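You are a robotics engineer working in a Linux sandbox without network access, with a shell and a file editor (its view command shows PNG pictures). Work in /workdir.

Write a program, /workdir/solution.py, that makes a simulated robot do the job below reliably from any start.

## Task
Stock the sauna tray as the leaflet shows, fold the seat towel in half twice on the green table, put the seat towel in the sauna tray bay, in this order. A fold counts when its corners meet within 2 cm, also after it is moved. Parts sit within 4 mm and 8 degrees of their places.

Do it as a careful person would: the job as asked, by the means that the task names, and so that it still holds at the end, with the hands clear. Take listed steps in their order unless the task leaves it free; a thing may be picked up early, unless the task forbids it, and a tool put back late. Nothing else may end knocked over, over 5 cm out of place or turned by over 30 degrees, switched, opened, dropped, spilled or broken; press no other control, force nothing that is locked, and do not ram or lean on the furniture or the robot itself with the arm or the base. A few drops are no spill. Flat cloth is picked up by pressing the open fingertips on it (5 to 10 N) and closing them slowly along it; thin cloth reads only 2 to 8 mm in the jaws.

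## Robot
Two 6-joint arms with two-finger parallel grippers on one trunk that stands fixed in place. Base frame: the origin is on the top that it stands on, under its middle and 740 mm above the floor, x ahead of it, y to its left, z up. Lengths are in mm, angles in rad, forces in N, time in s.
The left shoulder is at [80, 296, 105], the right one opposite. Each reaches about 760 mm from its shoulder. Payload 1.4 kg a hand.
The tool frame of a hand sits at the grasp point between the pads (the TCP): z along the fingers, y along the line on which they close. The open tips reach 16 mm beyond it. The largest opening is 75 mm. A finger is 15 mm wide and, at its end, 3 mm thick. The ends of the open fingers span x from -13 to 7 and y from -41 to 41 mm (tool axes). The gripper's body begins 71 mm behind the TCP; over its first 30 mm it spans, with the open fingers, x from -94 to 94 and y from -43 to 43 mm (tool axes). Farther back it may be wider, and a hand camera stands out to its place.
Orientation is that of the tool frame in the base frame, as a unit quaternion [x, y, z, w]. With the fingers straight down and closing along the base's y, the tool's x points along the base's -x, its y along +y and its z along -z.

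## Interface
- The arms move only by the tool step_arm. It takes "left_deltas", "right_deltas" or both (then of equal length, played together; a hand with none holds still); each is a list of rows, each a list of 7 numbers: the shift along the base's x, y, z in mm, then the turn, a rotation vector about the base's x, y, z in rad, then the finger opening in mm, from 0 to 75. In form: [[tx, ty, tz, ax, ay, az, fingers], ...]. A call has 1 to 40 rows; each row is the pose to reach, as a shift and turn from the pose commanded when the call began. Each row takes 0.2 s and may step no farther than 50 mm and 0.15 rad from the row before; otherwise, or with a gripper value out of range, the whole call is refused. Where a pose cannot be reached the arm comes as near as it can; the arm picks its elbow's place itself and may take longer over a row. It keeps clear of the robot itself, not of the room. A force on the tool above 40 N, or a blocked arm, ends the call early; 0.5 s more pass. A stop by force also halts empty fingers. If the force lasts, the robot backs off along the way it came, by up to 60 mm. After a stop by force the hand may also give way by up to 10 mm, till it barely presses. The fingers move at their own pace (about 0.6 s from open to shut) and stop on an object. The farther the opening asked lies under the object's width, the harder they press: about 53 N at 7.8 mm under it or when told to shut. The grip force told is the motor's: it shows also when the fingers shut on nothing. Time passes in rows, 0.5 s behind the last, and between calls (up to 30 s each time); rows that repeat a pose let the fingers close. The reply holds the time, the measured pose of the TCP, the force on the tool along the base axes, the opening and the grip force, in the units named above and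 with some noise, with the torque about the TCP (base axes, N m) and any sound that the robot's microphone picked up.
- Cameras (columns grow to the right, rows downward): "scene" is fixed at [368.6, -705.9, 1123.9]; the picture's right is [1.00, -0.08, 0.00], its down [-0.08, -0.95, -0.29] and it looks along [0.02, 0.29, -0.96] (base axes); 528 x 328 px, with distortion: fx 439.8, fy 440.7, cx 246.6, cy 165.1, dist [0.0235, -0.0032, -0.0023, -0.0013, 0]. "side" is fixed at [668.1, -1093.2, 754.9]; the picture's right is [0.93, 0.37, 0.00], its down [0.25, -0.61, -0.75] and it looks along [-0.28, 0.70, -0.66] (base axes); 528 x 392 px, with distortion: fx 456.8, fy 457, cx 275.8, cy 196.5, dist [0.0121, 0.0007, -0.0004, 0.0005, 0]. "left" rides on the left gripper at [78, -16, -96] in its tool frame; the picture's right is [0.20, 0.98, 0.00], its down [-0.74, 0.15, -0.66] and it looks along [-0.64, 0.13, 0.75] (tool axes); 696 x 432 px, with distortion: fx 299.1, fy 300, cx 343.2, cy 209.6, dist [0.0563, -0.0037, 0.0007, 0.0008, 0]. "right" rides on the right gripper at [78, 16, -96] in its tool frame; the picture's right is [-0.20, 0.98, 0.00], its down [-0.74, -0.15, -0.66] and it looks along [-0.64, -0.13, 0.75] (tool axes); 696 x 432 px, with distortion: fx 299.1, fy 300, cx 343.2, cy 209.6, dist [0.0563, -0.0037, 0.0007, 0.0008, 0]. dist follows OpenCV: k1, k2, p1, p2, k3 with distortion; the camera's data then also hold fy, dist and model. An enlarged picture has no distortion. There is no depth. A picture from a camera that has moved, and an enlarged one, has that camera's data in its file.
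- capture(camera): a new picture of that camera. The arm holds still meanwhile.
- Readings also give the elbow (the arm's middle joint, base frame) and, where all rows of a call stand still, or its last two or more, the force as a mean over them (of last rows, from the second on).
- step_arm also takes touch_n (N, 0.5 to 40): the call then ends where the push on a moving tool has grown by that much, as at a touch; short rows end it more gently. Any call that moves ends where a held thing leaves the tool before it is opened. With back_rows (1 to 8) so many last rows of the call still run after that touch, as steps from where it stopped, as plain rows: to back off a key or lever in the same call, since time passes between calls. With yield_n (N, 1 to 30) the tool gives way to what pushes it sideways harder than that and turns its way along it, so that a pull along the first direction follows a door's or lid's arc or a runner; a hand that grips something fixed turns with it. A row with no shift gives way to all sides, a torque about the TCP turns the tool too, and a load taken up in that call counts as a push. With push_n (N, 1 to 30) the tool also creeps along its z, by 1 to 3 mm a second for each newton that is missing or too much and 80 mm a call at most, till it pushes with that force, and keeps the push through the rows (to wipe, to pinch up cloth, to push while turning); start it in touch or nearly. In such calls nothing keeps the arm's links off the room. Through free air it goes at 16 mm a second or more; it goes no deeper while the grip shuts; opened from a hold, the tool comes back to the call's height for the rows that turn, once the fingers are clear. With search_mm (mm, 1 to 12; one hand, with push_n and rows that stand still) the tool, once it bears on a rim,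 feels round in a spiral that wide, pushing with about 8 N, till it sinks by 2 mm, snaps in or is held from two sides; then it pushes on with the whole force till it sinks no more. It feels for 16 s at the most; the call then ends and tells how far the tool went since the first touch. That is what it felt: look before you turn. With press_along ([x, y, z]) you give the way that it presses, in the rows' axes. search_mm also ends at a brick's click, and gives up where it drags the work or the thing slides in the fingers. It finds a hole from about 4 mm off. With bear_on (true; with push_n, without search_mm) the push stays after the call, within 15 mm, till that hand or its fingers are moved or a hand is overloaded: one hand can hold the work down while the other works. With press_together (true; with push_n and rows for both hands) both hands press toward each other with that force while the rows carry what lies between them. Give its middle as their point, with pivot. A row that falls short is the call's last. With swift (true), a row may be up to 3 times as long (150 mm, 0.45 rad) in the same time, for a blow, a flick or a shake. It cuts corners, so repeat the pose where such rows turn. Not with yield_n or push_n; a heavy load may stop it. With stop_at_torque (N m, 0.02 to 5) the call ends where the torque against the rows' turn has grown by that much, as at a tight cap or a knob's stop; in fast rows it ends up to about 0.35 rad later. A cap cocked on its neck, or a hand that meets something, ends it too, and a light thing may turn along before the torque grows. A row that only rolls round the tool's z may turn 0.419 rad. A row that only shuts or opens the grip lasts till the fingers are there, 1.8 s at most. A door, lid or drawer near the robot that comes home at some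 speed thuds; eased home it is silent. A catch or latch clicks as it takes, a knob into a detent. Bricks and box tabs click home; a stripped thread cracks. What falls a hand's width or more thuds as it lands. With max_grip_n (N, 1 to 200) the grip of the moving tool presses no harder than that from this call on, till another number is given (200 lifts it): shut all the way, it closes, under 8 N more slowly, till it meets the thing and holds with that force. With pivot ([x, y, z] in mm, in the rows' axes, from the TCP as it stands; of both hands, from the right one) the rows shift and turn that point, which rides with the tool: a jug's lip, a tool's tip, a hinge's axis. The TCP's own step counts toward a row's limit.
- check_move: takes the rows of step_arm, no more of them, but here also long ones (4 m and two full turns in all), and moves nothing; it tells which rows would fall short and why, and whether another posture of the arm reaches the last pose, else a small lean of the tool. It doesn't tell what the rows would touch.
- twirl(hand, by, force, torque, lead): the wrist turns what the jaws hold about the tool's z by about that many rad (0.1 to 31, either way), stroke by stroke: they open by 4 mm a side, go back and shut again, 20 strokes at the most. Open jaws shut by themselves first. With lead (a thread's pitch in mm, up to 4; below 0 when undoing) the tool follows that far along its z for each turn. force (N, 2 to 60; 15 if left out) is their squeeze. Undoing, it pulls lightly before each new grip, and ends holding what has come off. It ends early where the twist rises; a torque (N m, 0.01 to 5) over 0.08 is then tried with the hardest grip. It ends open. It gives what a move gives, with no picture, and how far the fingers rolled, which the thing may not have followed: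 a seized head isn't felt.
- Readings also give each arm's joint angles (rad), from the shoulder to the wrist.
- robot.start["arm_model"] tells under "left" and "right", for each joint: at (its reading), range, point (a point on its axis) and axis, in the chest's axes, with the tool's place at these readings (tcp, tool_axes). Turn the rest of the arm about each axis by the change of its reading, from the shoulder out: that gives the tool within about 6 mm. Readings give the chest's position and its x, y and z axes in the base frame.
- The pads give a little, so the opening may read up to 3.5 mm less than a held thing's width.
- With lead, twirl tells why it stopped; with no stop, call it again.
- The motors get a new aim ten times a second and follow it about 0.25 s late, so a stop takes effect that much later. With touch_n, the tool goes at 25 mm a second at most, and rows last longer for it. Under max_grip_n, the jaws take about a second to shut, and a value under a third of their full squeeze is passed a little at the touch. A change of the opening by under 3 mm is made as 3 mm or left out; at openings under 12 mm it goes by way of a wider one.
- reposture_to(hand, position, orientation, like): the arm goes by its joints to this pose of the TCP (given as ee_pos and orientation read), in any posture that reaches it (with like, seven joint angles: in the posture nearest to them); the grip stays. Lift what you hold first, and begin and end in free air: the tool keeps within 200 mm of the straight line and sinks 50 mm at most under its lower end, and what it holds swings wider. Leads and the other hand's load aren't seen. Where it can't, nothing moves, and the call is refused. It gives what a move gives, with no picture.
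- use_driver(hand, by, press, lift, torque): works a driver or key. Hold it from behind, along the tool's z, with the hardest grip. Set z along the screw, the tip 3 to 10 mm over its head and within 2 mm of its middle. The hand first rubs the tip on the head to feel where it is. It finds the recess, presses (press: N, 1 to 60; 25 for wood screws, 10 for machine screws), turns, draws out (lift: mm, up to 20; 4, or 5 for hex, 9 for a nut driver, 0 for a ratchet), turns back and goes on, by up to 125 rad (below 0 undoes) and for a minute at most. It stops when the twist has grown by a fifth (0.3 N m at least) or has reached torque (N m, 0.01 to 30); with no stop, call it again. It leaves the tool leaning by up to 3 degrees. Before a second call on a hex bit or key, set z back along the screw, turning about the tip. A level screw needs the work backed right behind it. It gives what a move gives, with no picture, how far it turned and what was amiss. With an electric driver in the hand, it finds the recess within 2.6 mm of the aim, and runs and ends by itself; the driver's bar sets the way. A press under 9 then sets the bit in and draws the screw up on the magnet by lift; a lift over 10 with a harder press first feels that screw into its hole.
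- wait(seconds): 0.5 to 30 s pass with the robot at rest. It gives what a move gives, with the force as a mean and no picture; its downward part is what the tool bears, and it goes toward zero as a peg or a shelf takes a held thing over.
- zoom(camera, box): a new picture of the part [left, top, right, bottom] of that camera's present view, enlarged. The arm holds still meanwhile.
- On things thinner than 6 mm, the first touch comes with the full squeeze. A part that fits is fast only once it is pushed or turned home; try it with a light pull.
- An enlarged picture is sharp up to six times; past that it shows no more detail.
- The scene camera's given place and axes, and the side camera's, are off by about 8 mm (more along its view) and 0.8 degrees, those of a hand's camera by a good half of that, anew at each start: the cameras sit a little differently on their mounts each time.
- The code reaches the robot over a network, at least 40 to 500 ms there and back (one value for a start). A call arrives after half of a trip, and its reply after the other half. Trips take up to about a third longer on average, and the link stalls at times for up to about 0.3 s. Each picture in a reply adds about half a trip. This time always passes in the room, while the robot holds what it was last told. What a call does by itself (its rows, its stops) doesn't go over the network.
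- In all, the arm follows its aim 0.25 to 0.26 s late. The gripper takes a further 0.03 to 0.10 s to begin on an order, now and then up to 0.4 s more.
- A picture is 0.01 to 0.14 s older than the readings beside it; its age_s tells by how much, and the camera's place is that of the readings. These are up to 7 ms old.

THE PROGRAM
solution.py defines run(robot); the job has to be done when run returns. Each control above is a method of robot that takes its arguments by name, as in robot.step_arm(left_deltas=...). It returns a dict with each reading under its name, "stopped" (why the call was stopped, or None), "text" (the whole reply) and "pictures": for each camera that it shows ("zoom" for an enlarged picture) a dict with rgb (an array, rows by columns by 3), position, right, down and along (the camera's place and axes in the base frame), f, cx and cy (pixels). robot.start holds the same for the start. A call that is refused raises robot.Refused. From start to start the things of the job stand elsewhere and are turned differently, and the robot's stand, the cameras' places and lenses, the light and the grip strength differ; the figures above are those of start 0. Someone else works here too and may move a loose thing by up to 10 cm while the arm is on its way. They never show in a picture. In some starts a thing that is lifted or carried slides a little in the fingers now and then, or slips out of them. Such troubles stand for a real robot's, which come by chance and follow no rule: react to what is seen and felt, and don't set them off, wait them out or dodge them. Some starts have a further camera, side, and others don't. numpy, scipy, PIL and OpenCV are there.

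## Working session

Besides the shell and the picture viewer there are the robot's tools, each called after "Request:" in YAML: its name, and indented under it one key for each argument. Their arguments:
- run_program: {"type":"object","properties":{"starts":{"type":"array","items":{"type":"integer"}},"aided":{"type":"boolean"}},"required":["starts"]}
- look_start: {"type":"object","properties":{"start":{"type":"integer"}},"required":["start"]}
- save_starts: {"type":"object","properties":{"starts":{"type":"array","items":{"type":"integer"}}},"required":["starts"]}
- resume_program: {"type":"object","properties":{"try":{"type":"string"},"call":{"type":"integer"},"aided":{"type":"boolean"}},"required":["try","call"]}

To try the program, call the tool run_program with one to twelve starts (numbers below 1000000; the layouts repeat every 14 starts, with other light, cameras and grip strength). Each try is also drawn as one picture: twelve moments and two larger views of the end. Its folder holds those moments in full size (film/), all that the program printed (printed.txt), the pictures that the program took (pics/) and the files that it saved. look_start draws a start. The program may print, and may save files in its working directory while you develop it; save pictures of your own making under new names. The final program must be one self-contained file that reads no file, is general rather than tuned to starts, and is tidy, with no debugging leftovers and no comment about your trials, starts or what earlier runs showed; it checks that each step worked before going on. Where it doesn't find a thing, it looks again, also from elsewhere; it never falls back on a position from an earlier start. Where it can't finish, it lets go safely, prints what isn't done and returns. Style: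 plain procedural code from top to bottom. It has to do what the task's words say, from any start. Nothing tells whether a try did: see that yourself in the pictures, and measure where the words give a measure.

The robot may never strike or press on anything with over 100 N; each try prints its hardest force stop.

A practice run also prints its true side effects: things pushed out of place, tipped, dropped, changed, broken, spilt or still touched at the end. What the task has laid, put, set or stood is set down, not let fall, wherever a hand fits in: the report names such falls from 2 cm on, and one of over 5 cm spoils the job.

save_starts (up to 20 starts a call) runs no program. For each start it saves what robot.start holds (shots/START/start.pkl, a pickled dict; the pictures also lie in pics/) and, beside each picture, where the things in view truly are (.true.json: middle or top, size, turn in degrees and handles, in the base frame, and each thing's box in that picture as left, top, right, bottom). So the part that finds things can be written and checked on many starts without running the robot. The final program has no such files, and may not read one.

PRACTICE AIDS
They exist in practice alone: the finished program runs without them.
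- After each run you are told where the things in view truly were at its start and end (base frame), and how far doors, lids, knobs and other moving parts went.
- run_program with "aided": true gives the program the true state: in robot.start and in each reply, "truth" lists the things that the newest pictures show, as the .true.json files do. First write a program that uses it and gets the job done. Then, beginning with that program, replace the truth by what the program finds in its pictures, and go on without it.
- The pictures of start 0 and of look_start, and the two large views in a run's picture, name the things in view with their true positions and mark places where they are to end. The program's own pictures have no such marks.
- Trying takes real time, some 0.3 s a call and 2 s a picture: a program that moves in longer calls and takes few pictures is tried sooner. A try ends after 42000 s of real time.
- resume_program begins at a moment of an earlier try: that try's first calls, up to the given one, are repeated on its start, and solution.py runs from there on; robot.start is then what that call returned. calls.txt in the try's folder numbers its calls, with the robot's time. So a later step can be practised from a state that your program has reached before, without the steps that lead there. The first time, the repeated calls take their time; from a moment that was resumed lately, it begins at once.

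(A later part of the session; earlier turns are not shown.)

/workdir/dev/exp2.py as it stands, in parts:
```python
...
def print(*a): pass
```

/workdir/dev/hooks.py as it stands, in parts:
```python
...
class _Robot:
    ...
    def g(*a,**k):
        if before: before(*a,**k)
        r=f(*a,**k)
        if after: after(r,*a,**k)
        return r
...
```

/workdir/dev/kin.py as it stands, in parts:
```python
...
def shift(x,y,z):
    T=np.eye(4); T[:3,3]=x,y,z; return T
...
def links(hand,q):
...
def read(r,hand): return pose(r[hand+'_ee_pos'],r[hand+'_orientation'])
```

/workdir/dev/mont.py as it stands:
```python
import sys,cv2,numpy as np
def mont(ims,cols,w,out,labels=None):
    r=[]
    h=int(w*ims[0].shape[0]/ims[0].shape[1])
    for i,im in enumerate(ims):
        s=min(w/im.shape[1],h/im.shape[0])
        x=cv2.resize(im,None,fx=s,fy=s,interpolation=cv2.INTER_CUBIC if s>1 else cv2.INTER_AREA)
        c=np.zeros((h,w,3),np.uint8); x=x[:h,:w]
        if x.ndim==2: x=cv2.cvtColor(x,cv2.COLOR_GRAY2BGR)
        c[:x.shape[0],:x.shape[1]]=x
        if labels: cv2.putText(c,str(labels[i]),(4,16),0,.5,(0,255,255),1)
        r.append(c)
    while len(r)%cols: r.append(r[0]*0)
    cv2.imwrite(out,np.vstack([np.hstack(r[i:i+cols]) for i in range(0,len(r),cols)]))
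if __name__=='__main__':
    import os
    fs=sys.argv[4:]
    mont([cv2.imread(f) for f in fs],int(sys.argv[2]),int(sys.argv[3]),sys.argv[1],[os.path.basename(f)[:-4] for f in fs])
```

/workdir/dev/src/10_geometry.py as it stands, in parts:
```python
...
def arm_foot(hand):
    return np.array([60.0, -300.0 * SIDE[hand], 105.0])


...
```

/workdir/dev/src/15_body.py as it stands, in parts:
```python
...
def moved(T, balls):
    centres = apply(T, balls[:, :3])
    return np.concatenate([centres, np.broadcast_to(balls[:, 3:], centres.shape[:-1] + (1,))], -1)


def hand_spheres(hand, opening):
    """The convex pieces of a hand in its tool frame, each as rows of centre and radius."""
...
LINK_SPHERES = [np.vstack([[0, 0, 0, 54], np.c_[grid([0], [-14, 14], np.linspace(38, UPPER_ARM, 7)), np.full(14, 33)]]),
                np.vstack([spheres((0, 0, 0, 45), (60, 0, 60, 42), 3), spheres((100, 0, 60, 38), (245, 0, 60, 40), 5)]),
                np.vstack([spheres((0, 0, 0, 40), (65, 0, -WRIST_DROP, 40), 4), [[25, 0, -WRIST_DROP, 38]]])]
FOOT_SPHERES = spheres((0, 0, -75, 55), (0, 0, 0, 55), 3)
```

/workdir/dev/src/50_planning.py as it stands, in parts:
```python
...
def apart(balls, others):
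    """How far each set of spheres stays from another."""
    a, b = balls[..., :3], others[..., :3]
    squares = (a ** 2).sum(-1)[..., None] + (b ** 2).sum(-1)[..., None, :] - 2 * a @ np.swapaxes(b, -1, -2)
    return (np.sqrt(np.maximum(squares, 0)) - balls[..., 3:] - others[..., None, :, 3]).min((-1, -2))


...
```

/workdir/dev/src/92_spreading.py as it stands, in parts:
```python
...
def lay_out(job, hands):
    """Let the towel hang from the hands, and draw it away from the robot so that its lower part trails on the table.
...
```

```bash
cd /workdir; for d in runs/061_start* runs/060_start2 runs/058_start2; do echo $d $(ls $d | tr '\n' ' ') $(ls $d/pics 2>/dev/null | wc -l); done; ls shots | head -30; ls shots/0 shots/0/pics; python dev/names.py; free -m; nproc
```

```text
runs/061_start112 calls.txt film.png log.txt printed.txt rec.pkl solution.py 0
runs/061_start113 calls.txt film.png log.txt printed.txt rec.pkl solution.py 0
runs/061_start114 calls.txt film.png printed.txt solution.py 0
runs/061_start115 calls.txt film.png printed.txt solution.py 0
runs/061_start116 calls.txt film.png log.txt printed.txt rec.pkl solution.py 0
runs/061_start117 calls.txt film.png log.txt printed.txt solution.py 0
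runs/061_start118 calls.txt film.png log.txt printed.txt rec.pkl solution.py 0
runs/061_start119 calls.txt film.png log.txt printed.txt rec.pkl solution.py 0
runs/061_start120 calls.txt film.png log.txt printed.txt solution.py 0
runs/061_start121 calls.txt film.png log.txt printed.txt rec.pkl solution.py 0
runs/061_start122 calls.txt film.png log.txt printed.txt rec.pkl solution.py 0
runs/061_start123 calls.txt film.png log.txt printed.txt rec.pkl solution.py 0
runs/060_start2 calls.txt film.png log.txt printed.txt rec.pkl solution.py 0
runs/058_start2 calls.txt film.png log.txt printed.txt rec.pkl solution.py 0
0
1
10
11
12
13
2
3
4
5
6
7
8
9
shots/0:
pics
start.pkl

shots/0/pics:
000_left.json
000_left.png
000_left.true.json
000_right.json
000_right.png
000_right.true.json
000_scene.json
000_scene.png
000_scene.true.json
000_side.json
000_side.png
000_side.true.json
unused ['run'] twice [] lines 2282
               total        used        free      shared  buff/cache   available
Mem:            3984         348        3659          13         197        3636
Swap:              0           0           0
2
```

```bash
cd /workdir
for s in 112 113 119; do echo == $s; sed -n '/PREPARE_DESK/,$p' runs/061_start$s/log.txt | grep -vE "  step|  locate|RELEASE|FREE_H|FOLD_TOWEL|PINCH$|TAKE_TIP|SPREAD" | sed 's/ open .*//' | cut -c1-130 | head -44; done
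```

```text
== 112
310 t454 PREPARE_DESK
339 t513 match True 0.5 0.3 0.6 0.2 -0.2 -3.7 | 1.8 -2.9 0.1 -1.5 -3.7 8.5
346 t528 PLACE_FRAMES
352 t535  outline left 159 TRUE 191 -116 3 | 102 -80 6 | 129 -212 8 | 345 -72 3
357 t552 SAY Trying again: the towel is not to be seen.
366 t573  outline left 456 TRUE 191 -116 3 | 102 -80 6 | 129 -212 8 | 345 -72 3
367 t577  corner 175 -98 square 110 runs [64 66] true#0 err -16.3 18.0 2.0
367 t577  corner 333 -210 square 71 runs [98 58] true#3 err -12.2 -138.5 2.0
367 t577  corner 252 -157 BLUNT 119 runs [50 50] true#0 err 61.1 -40.6 2.0
367 t577  corner 105 -87 BLUNT 127 runs [50 12] true#1 err 3.1 -7.5 -1.0
367 t577  corner 291 -162 BLUNT 136 runs [12 48] true#3 err -53.5 -90.0 2.0
367 t577  corner 28 -227 BLUNT 11 runs [12 12] true#2 err -101.4 -15.0 -3.0
367 t577 CHOSE {'left': '175 -98', 'right': '333 -210'}
369 t580  outline left 424 TRUE 191 -116 3 | 102 -80 6 | 129 -212 8 | 345 -72 3
369 t580  corner 194 -95 square 90 runs [62 64] true#0 err 3.5 21.3 2.0
375 t590 PINCHED left 9.5 6.4 3.7 12.9 yaw -69 lean 9
376 t590 TOOK left [0] -17 2 30 gap 9.5
379 t600  outline right 573 TRUE 179 -117 1 | 99 -69 15 | 130 -211 9 | 344 -71 3
379 t600  corner 348 -154 BLUNT 138 runs [74 12] true#3 err 4.0 -82.6 2.0
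385 t610 PINCHED right 0.4 3.2 -1.2 -1.9 yaw 84 lean 9
386 t610 TOOK right []  gap 0.4
390 t614  outline right 550 TRUE 179 -117 1 | 99 -69 15 | 132 -214 9 | 370 -88 3
390 t614  corner 349 -154 BLUNT 139 runs [100  12] true#3 err -20.8 -66.3 2.0
390 t614 SAY Trying again: the right hand can't reach along its way.
400 t636  outline left 482 TRUE 185 -115 3 | 83 -75 8 | 131 -216 6 | 370 -88 3
401 t640  corner 368 -89 square 84 runs [124  48] true#3 err -2.5 -0.7 2.0
401 t640  corner 87 -90 BLUNT 131 runs [54 64] true#1 err 4.2 -14.7 -3.0
401 t640  corner 325 -79 BLUNT 157 runs [50 98] true#3 err -44.5 9.2 2.0
401 t640  corner 158 -62 BLUNT 161 runs [50 12] true#0 err -27.2 53.1 2.0
401 t640  corner 29 -225 BLUNT 10 runs [12 12] true#2 err -102.5 -9.3 -1.0
401 t640  corner 117 -72 BLUNT 170 runs [12 52] true#1 err 33.8 2.5 -3.0
401 t640 CHOSE {'left': '87 -90', 'right': '368 -89'}
403 t644  outline left 266 TRUE 185 -115 3 | 83 -75 8 | 131 -216 6 | 370 -88 3
403 t644  corner 106 -84 BLUNT 45 runs [12 12] true#1 err 23.0 -9.1 -3.0
410 t655 PINCHED left 6.2 0.4 2.5 3.7 yaw -118 lean 9
411 t655 TOOK left [0 1] -11 61 29 | -21 -6 13 gap 6.2
414 t664  outline right 488 TRUE 186 -116 3 | 120 -94 8 | 131 -216 6 | 370 -88 3
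414 t664  corner 192 -148 BLUNT 125 runs [12 12] true#0 err 6.0 -31.6 2.0
419 t673 PINCHED right 4.3 1.1 3.6 -2.0 yaw -60 lean 9
420 t673 TOOK right [3] -2 4 12 gap 4.3
420 t673 LAY_OUT
420 t673 SAY Trying again: the arms would meet.
431 t705  outline left 398 TRUE 206 -120 3 | 111 -82 5 | 131 -217 7 | 354 -86 3
432 t709  corner 217 -66 BLUNT 50 runs [80 76] true#0 err 10.7 54.0 2.0
== 113
327 t504 PREPARE_DESK
357 t564 match True 0.8 0.8 0.7 0.8 2.7 -0.6 | -0.4 -0.2 -1.4 0.6 4.5 -8.1
364 t582 PLACE_FRAMES
370 t589 SAY Trying again: the towel is not to be seen.
376 t596  outline left 1521 TRUE 197 -155 3 | 108 -168 4 | 208 -282 5 | 326 -29 3
380 t606  outline right 395 TRUE 197 -155 3 | 108 -168 4 | 208 -282 5 | 326 -29 3
382 t613  corner 364 -143 BLUNT 68 runs [70 54] true#3 err 38.1 -114.4 2.0
382 t613  corner 131 -247 BLUNT 97 runs [12 72] true#1 err 23.1 -79.4 1.0
382 t613  corner 206 -281 BLUNT 110 runs [ 12 110] true#2 err -1.8 1.3 0.0
382 t613  corner 189 -147 BLUNT 114 runs [12 34] true#0 err -8.5 7.7 2.0
382 t613  corner 303 -137 BLUNT 124 runs [12 70] true#0 err 105.6 18.3 2.0
382 t613  corner 118 -179 BLUNT 163 runs [12 38] true#1 err 9.6 -11.1 1.0
382 t613 CHOSE {'left': '364 -143', 'right': '206 -281'}
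384 t618  outline left 855 TRUE 197 -155 3 | 108 -168 4 | 208 -282 5 | 326 -29 3
384 t618  corner 261 -285 BLUNT 142 runs [12 12] true#2 err 52.6 -2.7 0.0
389 t627 PINCHED left 0.0 9.6 19.9 -5.0 yaw -36 lean 25
390 t627 TOOK left []  gap 0.0
394 t637  outline left 861 TRUE 197 -155 3 | 108 -168 4 | 207 -282 5 | 339 -31 3
394 t637  corner 255 -276 BLUNT 141 runs [12 12] true#2 err 48.1 6.1 0.0
399 t646 PINCHED left 0.0 12.4 20.3 -5.0 yaw -36 lean 25
400 t646 TOOK left []  gap 0.0
404 t651  outline left 865 TRUE 197 -155 3 | 108 -168 4 | 207 -282 5 | 339 -31 3
404 t651  corner 254 -283 BLUNT 142 runs [12 12] true#2 err 47.1 -0.9 0.0
409 t661 PINCHED left 0.0 10.4 17.7 -4.5 yaw -36 lean 25
410 t661 TOOK left []  gap 0.0
412 t665 SAY Trying again: the fingers missed the towel.
418 t674  outline left 2387 TRUE 197 -155 3 | 108 -168 4 | 207 -282 5 | 342 -32 3
422 t684  outline right 366 TRUE 197 -155 3 | 108 -168 4 | 207 -282 5 | 342 -32 3
426 t693  outline left 516 TRUE 197 -155 3 | 108 -168 4 | 207 -282 5 | 342 -32 3
427 t698  corner 26 -200 square 96 runs [72 48] true#1 err -81.6 -31.5 1.0
427 t698  corner 150 -100 square 109 runs [122  70] true#0 err -47.4 54.9 2.0
427 t698  corner 139 -268 BLUNT 82 runs [12 60] true#2 err -68.0 14.5 0.0
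427 t698  corner 22 -242 BLUNT 60 runs [58 12] true#1 err -85.5 -73.6 1.0
427 t698  corner 209 -277 BLUNT 154 runs [12 92] true#2 err 1.9 5.0 0.0
427 t698 CHOSE {'left': '150 -100', 'right': '209 -277'}
429 t702  outline left 276 TRUE 197 -155 3 | 108 -168 4 | 207 -282 5 | 342 -32 3
429 t702  corner 288 -149 BLUNT 76 runs [12 12] true#0 err 91.3 6.4 2.0
434 t712 PINCHED left 0.0 -0.3 6.7 5.1 yaw -146 lean 9
435 t712 TOOK left [0] 6 48 28 gap 0.0
439 t717  outline left 308 TRUE 215 -166 3 | 115 -170 4 | 208 -282 4 | 342 -32 3
439 t717  corner 292 -154 BLUNT 72 runs [12 12] true#0 err 76.8 11.8 2.0
445 t727 PINCHED left 0.0 0.8 2.3 3.4 yaw -146 lean 9
446 t727 TOOK left [0] 15 52 28 gap 0.0
450 t732  outline left 340 TRUE 220 -170 3 | 121 -178 4 | 209 -284 5 | 345 -32 3
== 119
271 t408 PREPARE_DESK
300 t464 match True -0.4 0.2 0.2 -3.3 -0.4 -1.7 | -1.5 5.1 -0.5 0.5 0.2 -5.0
307 t480 PLACE_FRAMES
313 t489  outline left 1107 TRUE 249 -160 3 | 154 -158 5 | 246 -286 5 | 402 -49 3
317 t501  outline right 393 TRUE 249 -160 3 | 154 -158 5 | 246 -286 5 | 402 -49 3
321 t513  outline left 1729 TRUE 249 -160 3 | 154 -158 5 | 246 -286 5 | 402 -49 3
325 t525  outline right 454 TRUE 249 -160 3 | 154 -158 5 | 246 -286 5 | 402 -49 3
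327 t532  corner 165 -160 square 106 runs [172  52] true#1 err 10.6 -1.6 0.0
327 t532  corner 424 -200 BLUNT 97 runs [130  12] true#3 err 22.3 -150.8 2.0
327 t532  corner 179 -222 BLUNT 116 runs [12 84] true#1 err 24.7 -64.0 0.0
327 t532  corner 252 -285 BLUNT 118 runs [12 86] true#2 err 5.9 0.8 0.0
327 t532  corner 334 -58 BLUNT 120 runs [ 12 102] true#3 err -67.8 -8.8 2.0
327 t532  corner 215 -103 BLUNT 171 runs [72 12] true#0 err -34.3 56.8 2.0
327 t532 CHOSE {'left': '165 -160', 'right': '424 -200'}
329 t537 SAY Trying again: the towel is not to be seen.
336 t548 SAY Trying again: the towel is not to be seen.
342 t559  outline left 1076 TRUE 249 -160 3 | 154 -158 5 | 246 -286 5 | 402 -49 3
346 t571  outline right 401 TRUE 249 -160 3 | 154 -158 5 | 246 -286 5 | 402 -49 3
350 t582  outline left 1098 TRUE 249 -160 3 | 154 -158 5 | 246 -286 5 | 402 -49 3
354 t594  outline right 482 TRUE 249 -160 3 | 154 -158 5 | 246 -286 5 | 402 -49 3
356 t602  corner 404 -45 square 80 runs [64 54] true#3 err 1.5 4.4 2.0
356 t602  corner 398 -256 BLUNT 82 runs [62 12] true#2 err 151.7 30.5 0.0
356 t602  corner 262 -104 BLUNT 137 runs [52 62] true#0 err 13.4 56.4 2.0
356 t602  corner 339 -294 BLUNT 129 runs [66 12] true#2 err 92.8 -7.7 0.0
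356 t602  corner 442 -169 BLUNT 44 runs [12 12] true#3 err 39.8 -119.9 2.0
356 t602  corner 251 -289 BLUNT 29 runs [12 70] true#2 err 4.9 -2.5 0.0
356 t602 CHOSE {'left': '404 -45', 'right': '398 -256'}
358 t606 SAY Trying again: the towel is not to be seen.
365 t617  outline left 1090 TRUE 249 -160 3 | 154 -158 5 | 246 -286 5 | 402 -49 3
369 t629  outline right 394 TRUE 249 -160 3 | 154 -158 5 | 246 -286 5 | 402 -49 3
373 t640  outline left 1087 TRUE 249 -160 3 | 154 -158 5 | 246 -286 5 | 402 -49 3
377 t652  outline right 475 TRUE 249 -160 3 | 154 -158 5 | 246 -286 5 | 402 -49 3
379 t660  corner 396 -254 BLUNT 85 runs [58 12] true#2 err 150.0 31.9 0.0
379 t660  corner 404 -50 BLUNT 71 runs [76 12] true#3 err 1.9 -1.3 2.0
379 t660  corner 262 -102 BLUNT 134 runs [54 62] true#0 err 12.6 57.7 2.0
379 t660  corner 248 -284 BLUNT 28 runs [64 78] true#2 err 2.1 1.9 0.0
379 t660  corner 209 -124 BLUNT 27 runs [70 64] true#0 err -40.1 35.9 2.0
379 t660  corner 440 -167 BLUNT 53 runs [18 12] true#3 err 38.0 -118.3 2.0
379 t660 CHOSE {'left': '404 -50', 'right': '396 -254'}
384 t671 SAY Stopped because the towel is not to be seen. Not done: the towel is not folded twice; the towel is not laid in the ba
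384 t671 END cpu 72 8
```

```bash
cd /workdir; python - <<'E'
import cv2,numpy as np
ims=[cv2.imread('/workdir/runs/061_start%d/film.png'%s) for s in (112,113,119,123,122,116)]
print(ims[0].shape)
h,w=ims[0].shape[:2]
c=[cv2.resize(i[int(h*0.58):,:w//2],(520,330)) for i in ims]
cv2.imwrite('/workdir/tmp/m.png',np.vstack([np.hstack(c[:3]),np.hstack(c[3:])]))
E
```

```text
(1000, 1280, 3)
```

View /workdir/tmp/m.png

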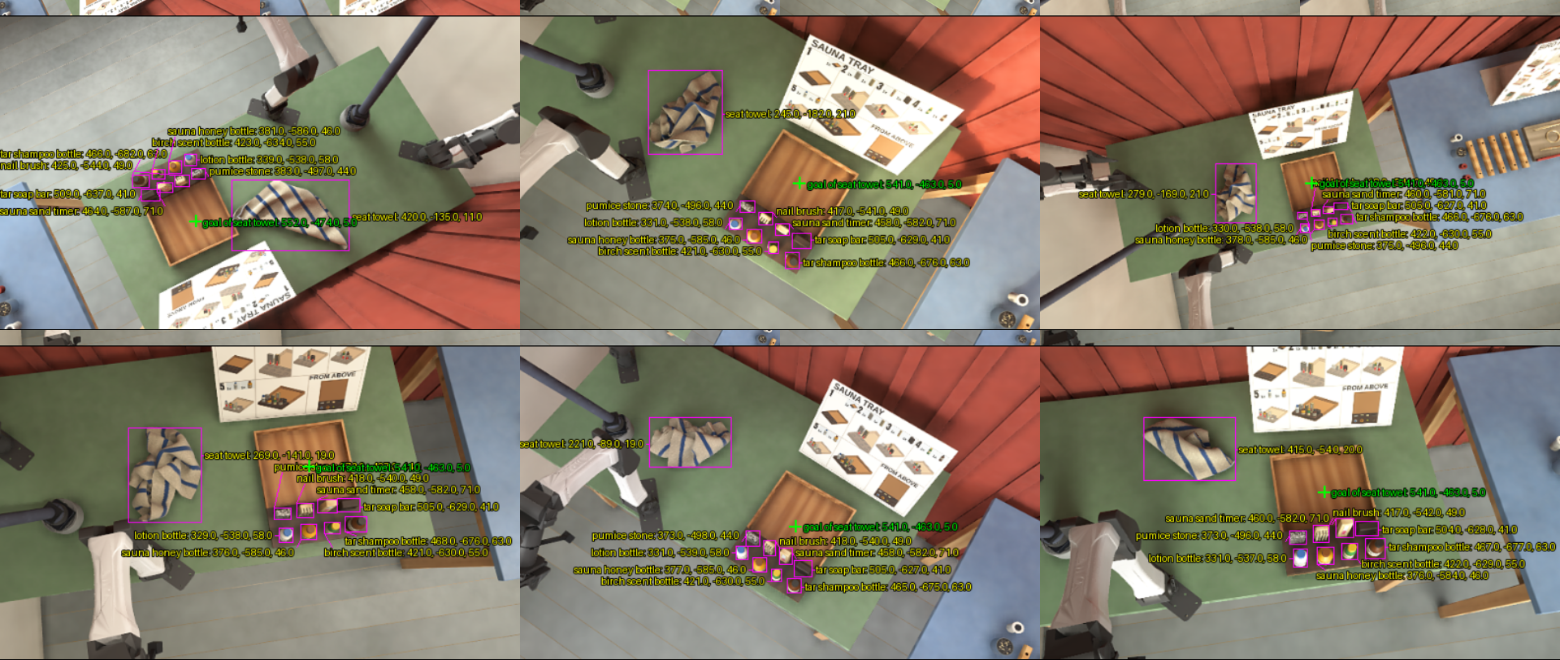

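```bash
cd /workdir; cat > dev/t61.py <<'E'
exec(open('/workdir/dev/load.py').read())
Q=np.array([[1.58,-0.43,2.55,1.01,1.12,-1.39],[-1.539,-0.538,2.573,1.018,0.642,-1.464],[-1.65,-0.43,2.58,1.09,0.54,-1.7],[2.05,-0.47,2.38,1.28,1.52,-1.21],[2.445,0.143,2.239,1.34,1.885,-0.576]])
names=['f1','f1b','f2','f2b','rail','motor','camera','bracket']
for q in Q:
    up,fo,wr,T=links('right',q)
    P={n:moved(T,b) for n,b in zip(names,hand_spheres('right',50))}; P.update(fore=moved(fo,LINK_SPHERES[1]),wrist=moved(wr,LINK_SPHERES[2]),upper=moved(up,LINK_SPHERES[0]))
    out=[]
    for n,b in P.items():
        r=norm(b[:,:2],axis=1)-b[:,3]; i=r.argmin(); out.append((r[i]-30,'axis-%s r%.0f z%.0f'%(n,r[i],b[i,2])))
        if n in names:
            out.append((apart(b,P['upper']),'upper-'+n)); out.append((apart(b,moved(shift(*arm_foot('right')),FOOT_SPHERES)),'foot-'+n))
    print(q,[('%.0f'%d,n) for d,n in sorted(out)[:4]])
E
python dev/t61.py; grep -n "check_move" -r dev/*.py | head -5 | cut -c1-200
```

```text
[ 1.58 -0.43  2.55  1.01  1.12 -1.39] [('26', 'upper-rail'), ('27', 'upper-f2b'), ('32', 'axis-wrist r62 z195'), ('43', 'foot-f2b')]
[-1.54 -0.54  2.57  1.02  0.64 -1.46] [('34', 'upper-rail'), ('37', 'upper-camera'), ('42', 'upper-f2b'), ('46', 'upper-bracket')]
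[-1.65 -0.43  2.58  1.09  0.54 -1.7 ] [('32', 'upper-rail'), ('41', 'upper-f2b'), ('49', 'foot-rail'), ('49', 'upper-camera')]
[ 2.05 -0.47  2.38  1.28  1.52 -1.21] [('13', 'upper-f2b'), ('18', 'upper-f2'), ('30', 'upper-rail'), ('31', 'foot-f2b')]
[ 2.44  0.14  2.24  1.34  1.89 -0.58] [('39', 'upper-f2b'), ('39', 'upper-f2'), ('42', 'upper-camera'), ('51', 'foot-f2')]
dev/x2.py:17:        try: t=robot.check_move(right_deltas=np.array(rows).tolist())['text']
```

```bash
cd /workdir; cat dev/x2.py; grep -l "check_move" runs/*/solution.py; ls runs/01[5-9]_* runs/02[0-2]_* -d; sed -n 1,60p runs/061_start120/log.txt | grep -v "  step" | cut -c1-150 | awk '!/locate/ || /err/' | tail -32
```

```text
def _main(robot):
    job=begin(robot); job.table=np.array([[-2000,-2000],[2000,-2000],[2000,2000],[-2000,2000.]])
    rng=np.random.default_rng(1); out=[]
    q=joints_for(job,'right',tool_at([230,-300,175],0,0.1))
    follow(job,{'right':np.array([joints_now(job,'right'),[-1,-0.2,1.4,1.2,1.57,0],q])})
    start=links('right',joints_now(job,'right'))[3]
    while len(out)<500:
        r,b,z=rng.uniform(70,190),rng.uniform(-0.9,0.9),rng.uniform(20,100); o=float(rng.choice([36,58]))
        T=shift(60+r*np.cos(b),-300+r*np.sin(b),z)@turn(2,b+rng.uniform(-1.9,1.9))@turn(1,-rng.uniform(-0.9,0.5))@DOWN
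        q=joints_for(job,'right',T)
        if joint_room(q)<0.05: continue
        up,fo,wr,tool=true_links(job,'right',q); f=moved(tool,np.vstack(hand_spheres('right',o)))
        d=min(apart(f,moved(up,LINK_SPHERES[0])),apart(f,moved(shift(*arm_foot('right')),FOOT_SPHERES)))
        if not -15<d<35: continue
        rows=[[*(P[:3,3]-start[:3,3]),*to_vector(P@inv(start))[3:],o] for P in (shift(0,0,175-z)@shift(40*np.cos(b),40*np.sin(b),0)@T,shift(40*np.cos(b),40*np.sin(b),40)@T,T)]
        try: t=robot.check_move(right_deltas=np.array(rows).tolist())['text']
        except robot.Refused as e: t='REF '+str(e)
        out.append((q,o,t))
    _pk.dump(out,open('self.pkl','wb'))
runs/019_start8/solution.py
runs/015_start4
runs/016_start0
runs/016_start1
runs/016_start4
runs/017_start0
runs/017_start1
runs/017_start2
runs/017_start3
runs/018_start2
runs/018_start6
runs/018_start9
runs/019_start8
runs/020_start11
runs/020_start2
runs/020_start6
runs/020_start8
runs/021_start11
runs/021_start2
runs/021_start6
runs/021_start8
runs/022_start2
25 t9   locate 25 scene honey bottle col 0.30 share 0.17 moved -4.5 -0.0 -0.2 | -0.0 6.1 -0.0 err 12.4 -22.8 -19.5
25 t9   locate 25 scene honey bottle col 0.28 share 0.25 moved -1.3 0.0 1.7 | 0.0 -0.4 0.0 err 9.8 -10.5 -19.5
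26 t9   locate 26 scene honey bottle col 0.40 share 0.13 moved 5.8 0.0 0.7 | 0.0 -7.6 -0.0 err 23.5 252.6 -19.5
26 t9   locate 26 scene honey bottle col 0.38 share 0.15 moved 0.5 0.0 0.9 | -0.0 6.1 -0.0 err 25.1 253.3 -19.5
26 t9   locate 26 scene honey bottle col 0.32 share 0.12 moved -6.9 0.1 2.6 | -0.0 14.9 -0.0 err 24.7 251.5 -19.4
26 t9   locate 26 scene honey bottle col 0.37 share 0.16 moved 8.7 0.0 1.9 | -0.0 -9.7 0.0 err 22.7 255.1 -19.5
27 t9   locate 27 scene honey bottle col 0.34 share 0.20 moved -3.7 -0.0 0.1 | -0.0 4.6 -0.0 err -155.8 69.4 -19.5
27 t9   locate 27 scene honey bottle col 0.34 share 0.27 moved -0.2 -0.0 -0.2 | 0.0 0.2 -0.0 err -155.8 65.1 -19.5
27 t9   locate 27 scene honey bottle col 0.33 share 0.20 moved 0.1 -0.0 -0.2 | 0.0 -0.5 -0.0 err -151.8 65.3 -19.5
27 t9   locate 27 scene honey bottle col 0.31 share 0.10 moved 2.8 0.0 1.1 | -0.0 -2.1 -0.0 err -152.2 59.3 -19.5
28 t9   locate 28 scene honey bottle col 0.26 share 0.17 moved -0.9 0.0 0.1 | -0.0 -0.6 0.0 err 355.4 259.8 -19.5
28 t9   locate 28 scene honey bottle col 0.25 share 0.27 moved 3.8 0.0 0.4 | -0.0 -4.7 0.0 err 352.4 257.4 -19.5
28 t9   locate 28 scene honey bottle col 0.24 share 0.07 moved -1.4 -0.0 -0.4 | -0.0 1.6 0.0 err 359.5 265.1 -19.5
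28 t9   locate 28 scene honey bottle col 0.24 share 0.16 moved 3.4 -0.0 -0.3 | 0.0 -0.7 -0.0 err 349.9 259.3 -19.5
29 t9   locate 29 scene honey bottle col 0.31 share 0.21 moved 0.1 0.0 2.2 | 0.0 -1.1 -0.0 err -136.0 46.7 -19.5
29 t9   locate 29 scene honey bottle col 0.30 share 0.20 moved -2.3 -0.0 1.9 | -0.0 4.8 -0.0 err -138.9 47.2 -19.5
29 t9   locate 29 scene honey bottle col 0.31 share 0.17 moved 1.8 0.0 -1.3 | 0.0 -1.5 -0.0 err -121.5 73.4 -19.5
29 t9   locate 29 scene honey bottle col 0.27 share 0.17 moved 5.8 -0.0 0.3 | -0.0 -8.8 -0.0 err -124.0 76.7 -19.5
30 t9   locate 30 scene honey bottle col 0.29 share 0.13 moved 0.0 0.0 1.7 | -0.0 -1.2 -0.0 err -116.1 270.9 -19.5
30 t9   locate 30 scene honey bottle col 0.22 share 0.25 moved 3.6 0.0 0.9 | 0.0 -4.2 0.0 err -125.0 264.8 -19.5
30 t9   locate 30 scene honey bottle col 0.26 share 0.15 moved -1.4 0.0 -0.9 | -0.0 4.9 0.0 err -113.7 271.5 -19.5
30 t9   locate 30 scene honey bottle col 0.23 share 0.13 moved -3.1 -0.0 -1.3 | 0.0 4.0 -0.0 err -126.5 256.9 -19.5
31 t9   locate 31 scene honey bottle col 0.33 share 0.14 moved -1.8 -0.0 0.3 | -0.0 1.1 -0.0 err 8.2 198.0 -19.5
31 t9   locate 31 scene honey bottle col 0.34 share 0.27 moved -0.3 0.0 0.8 | 0.0 -3.9 0.0 err 4.1 200.1 -19.5
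31 t9   locate 31 scene honey bottle col 0.28 share 0.20 moved 1.1 -0.0 -0.2 | -0.0 2.2 0.0 err 13.1 195.5 -19.5
31 t9   locate 31 scene honey bottle col 0.28 share 0.12 moved -0.4 -0.0 -2.0 | 0.0 2.1 0.0 err 6.3 181.1 -19.5
32 t9   locate 32 scene birch bottle col 0.37 share 0.25 moved 0.7 -0.0 -0.0 | 0.0 -0.8 -0.0 err -98.0 190.0 -34.5
32 t9   locate 32 scene birch bottle col 0.36 share 0.19 moved -6.9 -0.0 -0.0 | -0.0 6.2 -0.0 err -96.9 191.3 -34.5
32 t9   locate 32 scene birch bottle col 0.36 share 0.16 moved 0.8 0.0 -0.0 | -0.0 0.3 0.0 err -102.7 185.2 -34.5
32 t9   locate 32 scene birch bottle col 0.35 share 0.25 moved 3.3 -0.0 -0.0 | 0.0 -4.1 0.0 err -93.8 186.2 -34.5
33 t9   locate 33 scene birch bottle col 0.36 share 0.23 moved 0.7 -0.0 0.0 | 0.0 -1.1 -0.0 err -98.0 190.2 -34.5
33 t9   locate 33 scene birch bottle col 0.35 share 0.20 moved 3.7 0.0 -0.1 | 0.0 -4.1 0.0 err -97.9 185.7 -34.5
```

Request:
save_starts:
  starts: [112,113,114,115,116,117,118,119,120,121,122,123,124,125,126,127,128,129,130,131]

```text
shots/112: start.pkl, pics/000_scene.true.json, pics/000_right.true.json, pics/000_left.true.json, pics/000_side.true.json
shots/113: start.pkl, pics/000_scene.true.json, pics/000_right.true.json, pics/000_left.true.json, pics/000_side.true.json
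shots/114: start.pkl, pics/000_scene.true.json, pics/000_right.true.json, pics/000_left.true.json, pics/000_side.true.json
shots/115: start.pkl, pics/000_scene.true.json, pics/000_right.true.json, pics/000_left.true.json, pics/000_side.true.json
shots/116: start.pkl, pics/000_scene.true.json, pics/000_right.true.json, pics/000_left.true.json, pics/000_side.true.json
shots/117: start.pkl, pics/000_scene.true.json, pics/000_right.true.json, pics/000_left.true.json, pics/000_side.true.json
shots/118: start.pkl, pics/000_scene.true.json, pics/000_right.true.json, pics/000_left.true.json, pics/000_side.true.json
shots/119: start.pkl, pics/000_scene.true.json, pics/000_right.true.json, pics/000_left.true.json, pics/000_side.true.json
shots/120: start.pkl, pics/000_scene.true.json, pics/000_right.true.json, pics/000_left.true.json, pics/000_side.true.json
shots/121: start.pkl, pics/000_scene.true.json, pics/000_right.true.json, pics/000_left.true.json, pics/000_side.true.json
shots/122: start.pkl, pics/000_scene.true.json, pics/000_right.true.json, pics/000_left.true.json, pics/000_side.true.json
shots/123: start.pkl, pics/000_scene.true.json, pics/000_right.true.json, pics/000_left.true.json, pics/000_side.true.json
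shots/124: start.pkl, pics/000_scene.true.json, pics/000_right.true.json, pics/000_left.true.json, pics/000_side.true.json
shots/125: start.pkl, pics/000_scene.true.json, pics/000_right.true.json, pics/000_left.true.json, pics/000_side.true.json
shots/126: start.pkl, pics/000_scene.true.json, pics/000_right.true.json, pics/000_left.true.json, pics/000_side.true.json
shots/127: start.pkl, pics/000_scene.true.json, pics/000_right.true.json, pics/000_left.true.json, pics/000_side.true.json
shots/128: start.pkl, pics/000_scene.true.json, pics/000_right.true.json, pics/000_left.true.json, pics/000_side.true.json
shots/129: start.pkl, pics/000_scene.true.json, pics/000_right.true.json, pics/000_left.true.json, pics/000_side.true.json
shots/130: start.pkl, pics/000_scene.true.json, pics/000_right.true.json, pics/000_left.true.json, pics/000_side.true.json
shots/131: start.pkl, pics/000_scene.true.json, pics/000_right.true.json, pics/000_left.true.json, pics/000_side.true.json
```

```bash
cd /workdir; python - <<'E'
exec(open('/workdir/dev/load.py').read())
ims=[];lab=[]
for s in range(112,124):
    S=pickle.load(open(f'/workdir/shots/{s}/start.pkl','rb')); out=[]
    for c in ('scene','left','right'):
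        rgb=cv2.GaussianBlur(S['pictures'][c]['rgb'].astype(np.float32),(0,0),0.7); log=np.log(rgb+8)
        col=np.dstack([log[...,0]-log[...,1],log[...,2]-log[...,1],log.mean(2)]); g=(col[...,0]<-0.06)&(col[...,1]<-0.12)&(col[...,2]>3.6)
        out.append('%s %.2f %s'%(c[0],g.mean(),np.median(col[g],0)))
        ims.append(S['pictures'][c]['rgb'][...,::-1].copy()); lab.append('%d %s'%(s,c))
    print(s,*out)
mont(ims,6,260,'/workdir/tmp/m.png',lab)
E
```

```text
112 s 0.20 [-0.11 -0.27  4.74] l 0.31 [-0.08 -0.25  5.13] r 0.18 [-0.14 -0.27  4.94]
113 s 0.17 [-0.09 -0.34  4.75] l 0.00 [-0.06 -0.34  5.01] r 0.17 [-0.1  -0.34  4.77]
114 s 0.10 [-0.07 -0.32  4.84] l 0.06 [-0.06 -0.28  5.11] r 0.13 [-0.08 -0.34  4.76]
115 s 0.23 [-0.09 -0.25  4.73] l 0.00 [nan nan nan] r 0.16 [-0.09 -0.27  4.8 ]
116 s 0.19 [-0.1  -0.3   4.77] l 0.32 [-0.08 -0.29  4.93] r 0.31 [-0.11 -0.28  4.91]
117 s 0.32 [-0.11 -0.34  4.84] l 0.30 [-0.09 -0.28  5.05] r 0.21 [-0.11 -0.32  4.94]
118 s 0.27 [-0.16 -0.27  4.69] l 0.29 [-0.07 -0.25  5.03] r 0.27 [-0.08 -0.3   4.82]
119 s 0.08 [-0.1  -0.33  4.73] l 0.00 [nan nan nan] r 0.16 [-0.14 -0.32  4.8 ]
120 s 0.25 [-0.17 -0.2   4.75] l 0.00 [nan nan nan] r 0.29 [-0.16 -0.23  4.72]
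121 s 0.21 [-0.12 -0.31  4.94] l 0.01 [-0.06 -0.33  5.01] r 0.09 [-0.09 -0.33  4.87]
122 s 0.24 [-0.13 -0.25  4.73] l 0.12 [-0.07 -0.26  4.89] r 0.17 [-0.11 -0.26  4.67]
123 s 0.28 [-0.09 -0.33  4.56] l 0.17 [-0.07 -0.32  4.84] r 0.18 [-0.13 -0.29  4.53]
numpy/_core/fromnumeric.py:3860: RuntimeWarning: Mean of empty slice.
  return _methods._mean(a, axis=axis, dtype=dtype,
numpy/_core/_methods.py:136: RuntimeWarning: invalid value encountered in divide
  ret = um.true_divide(
```

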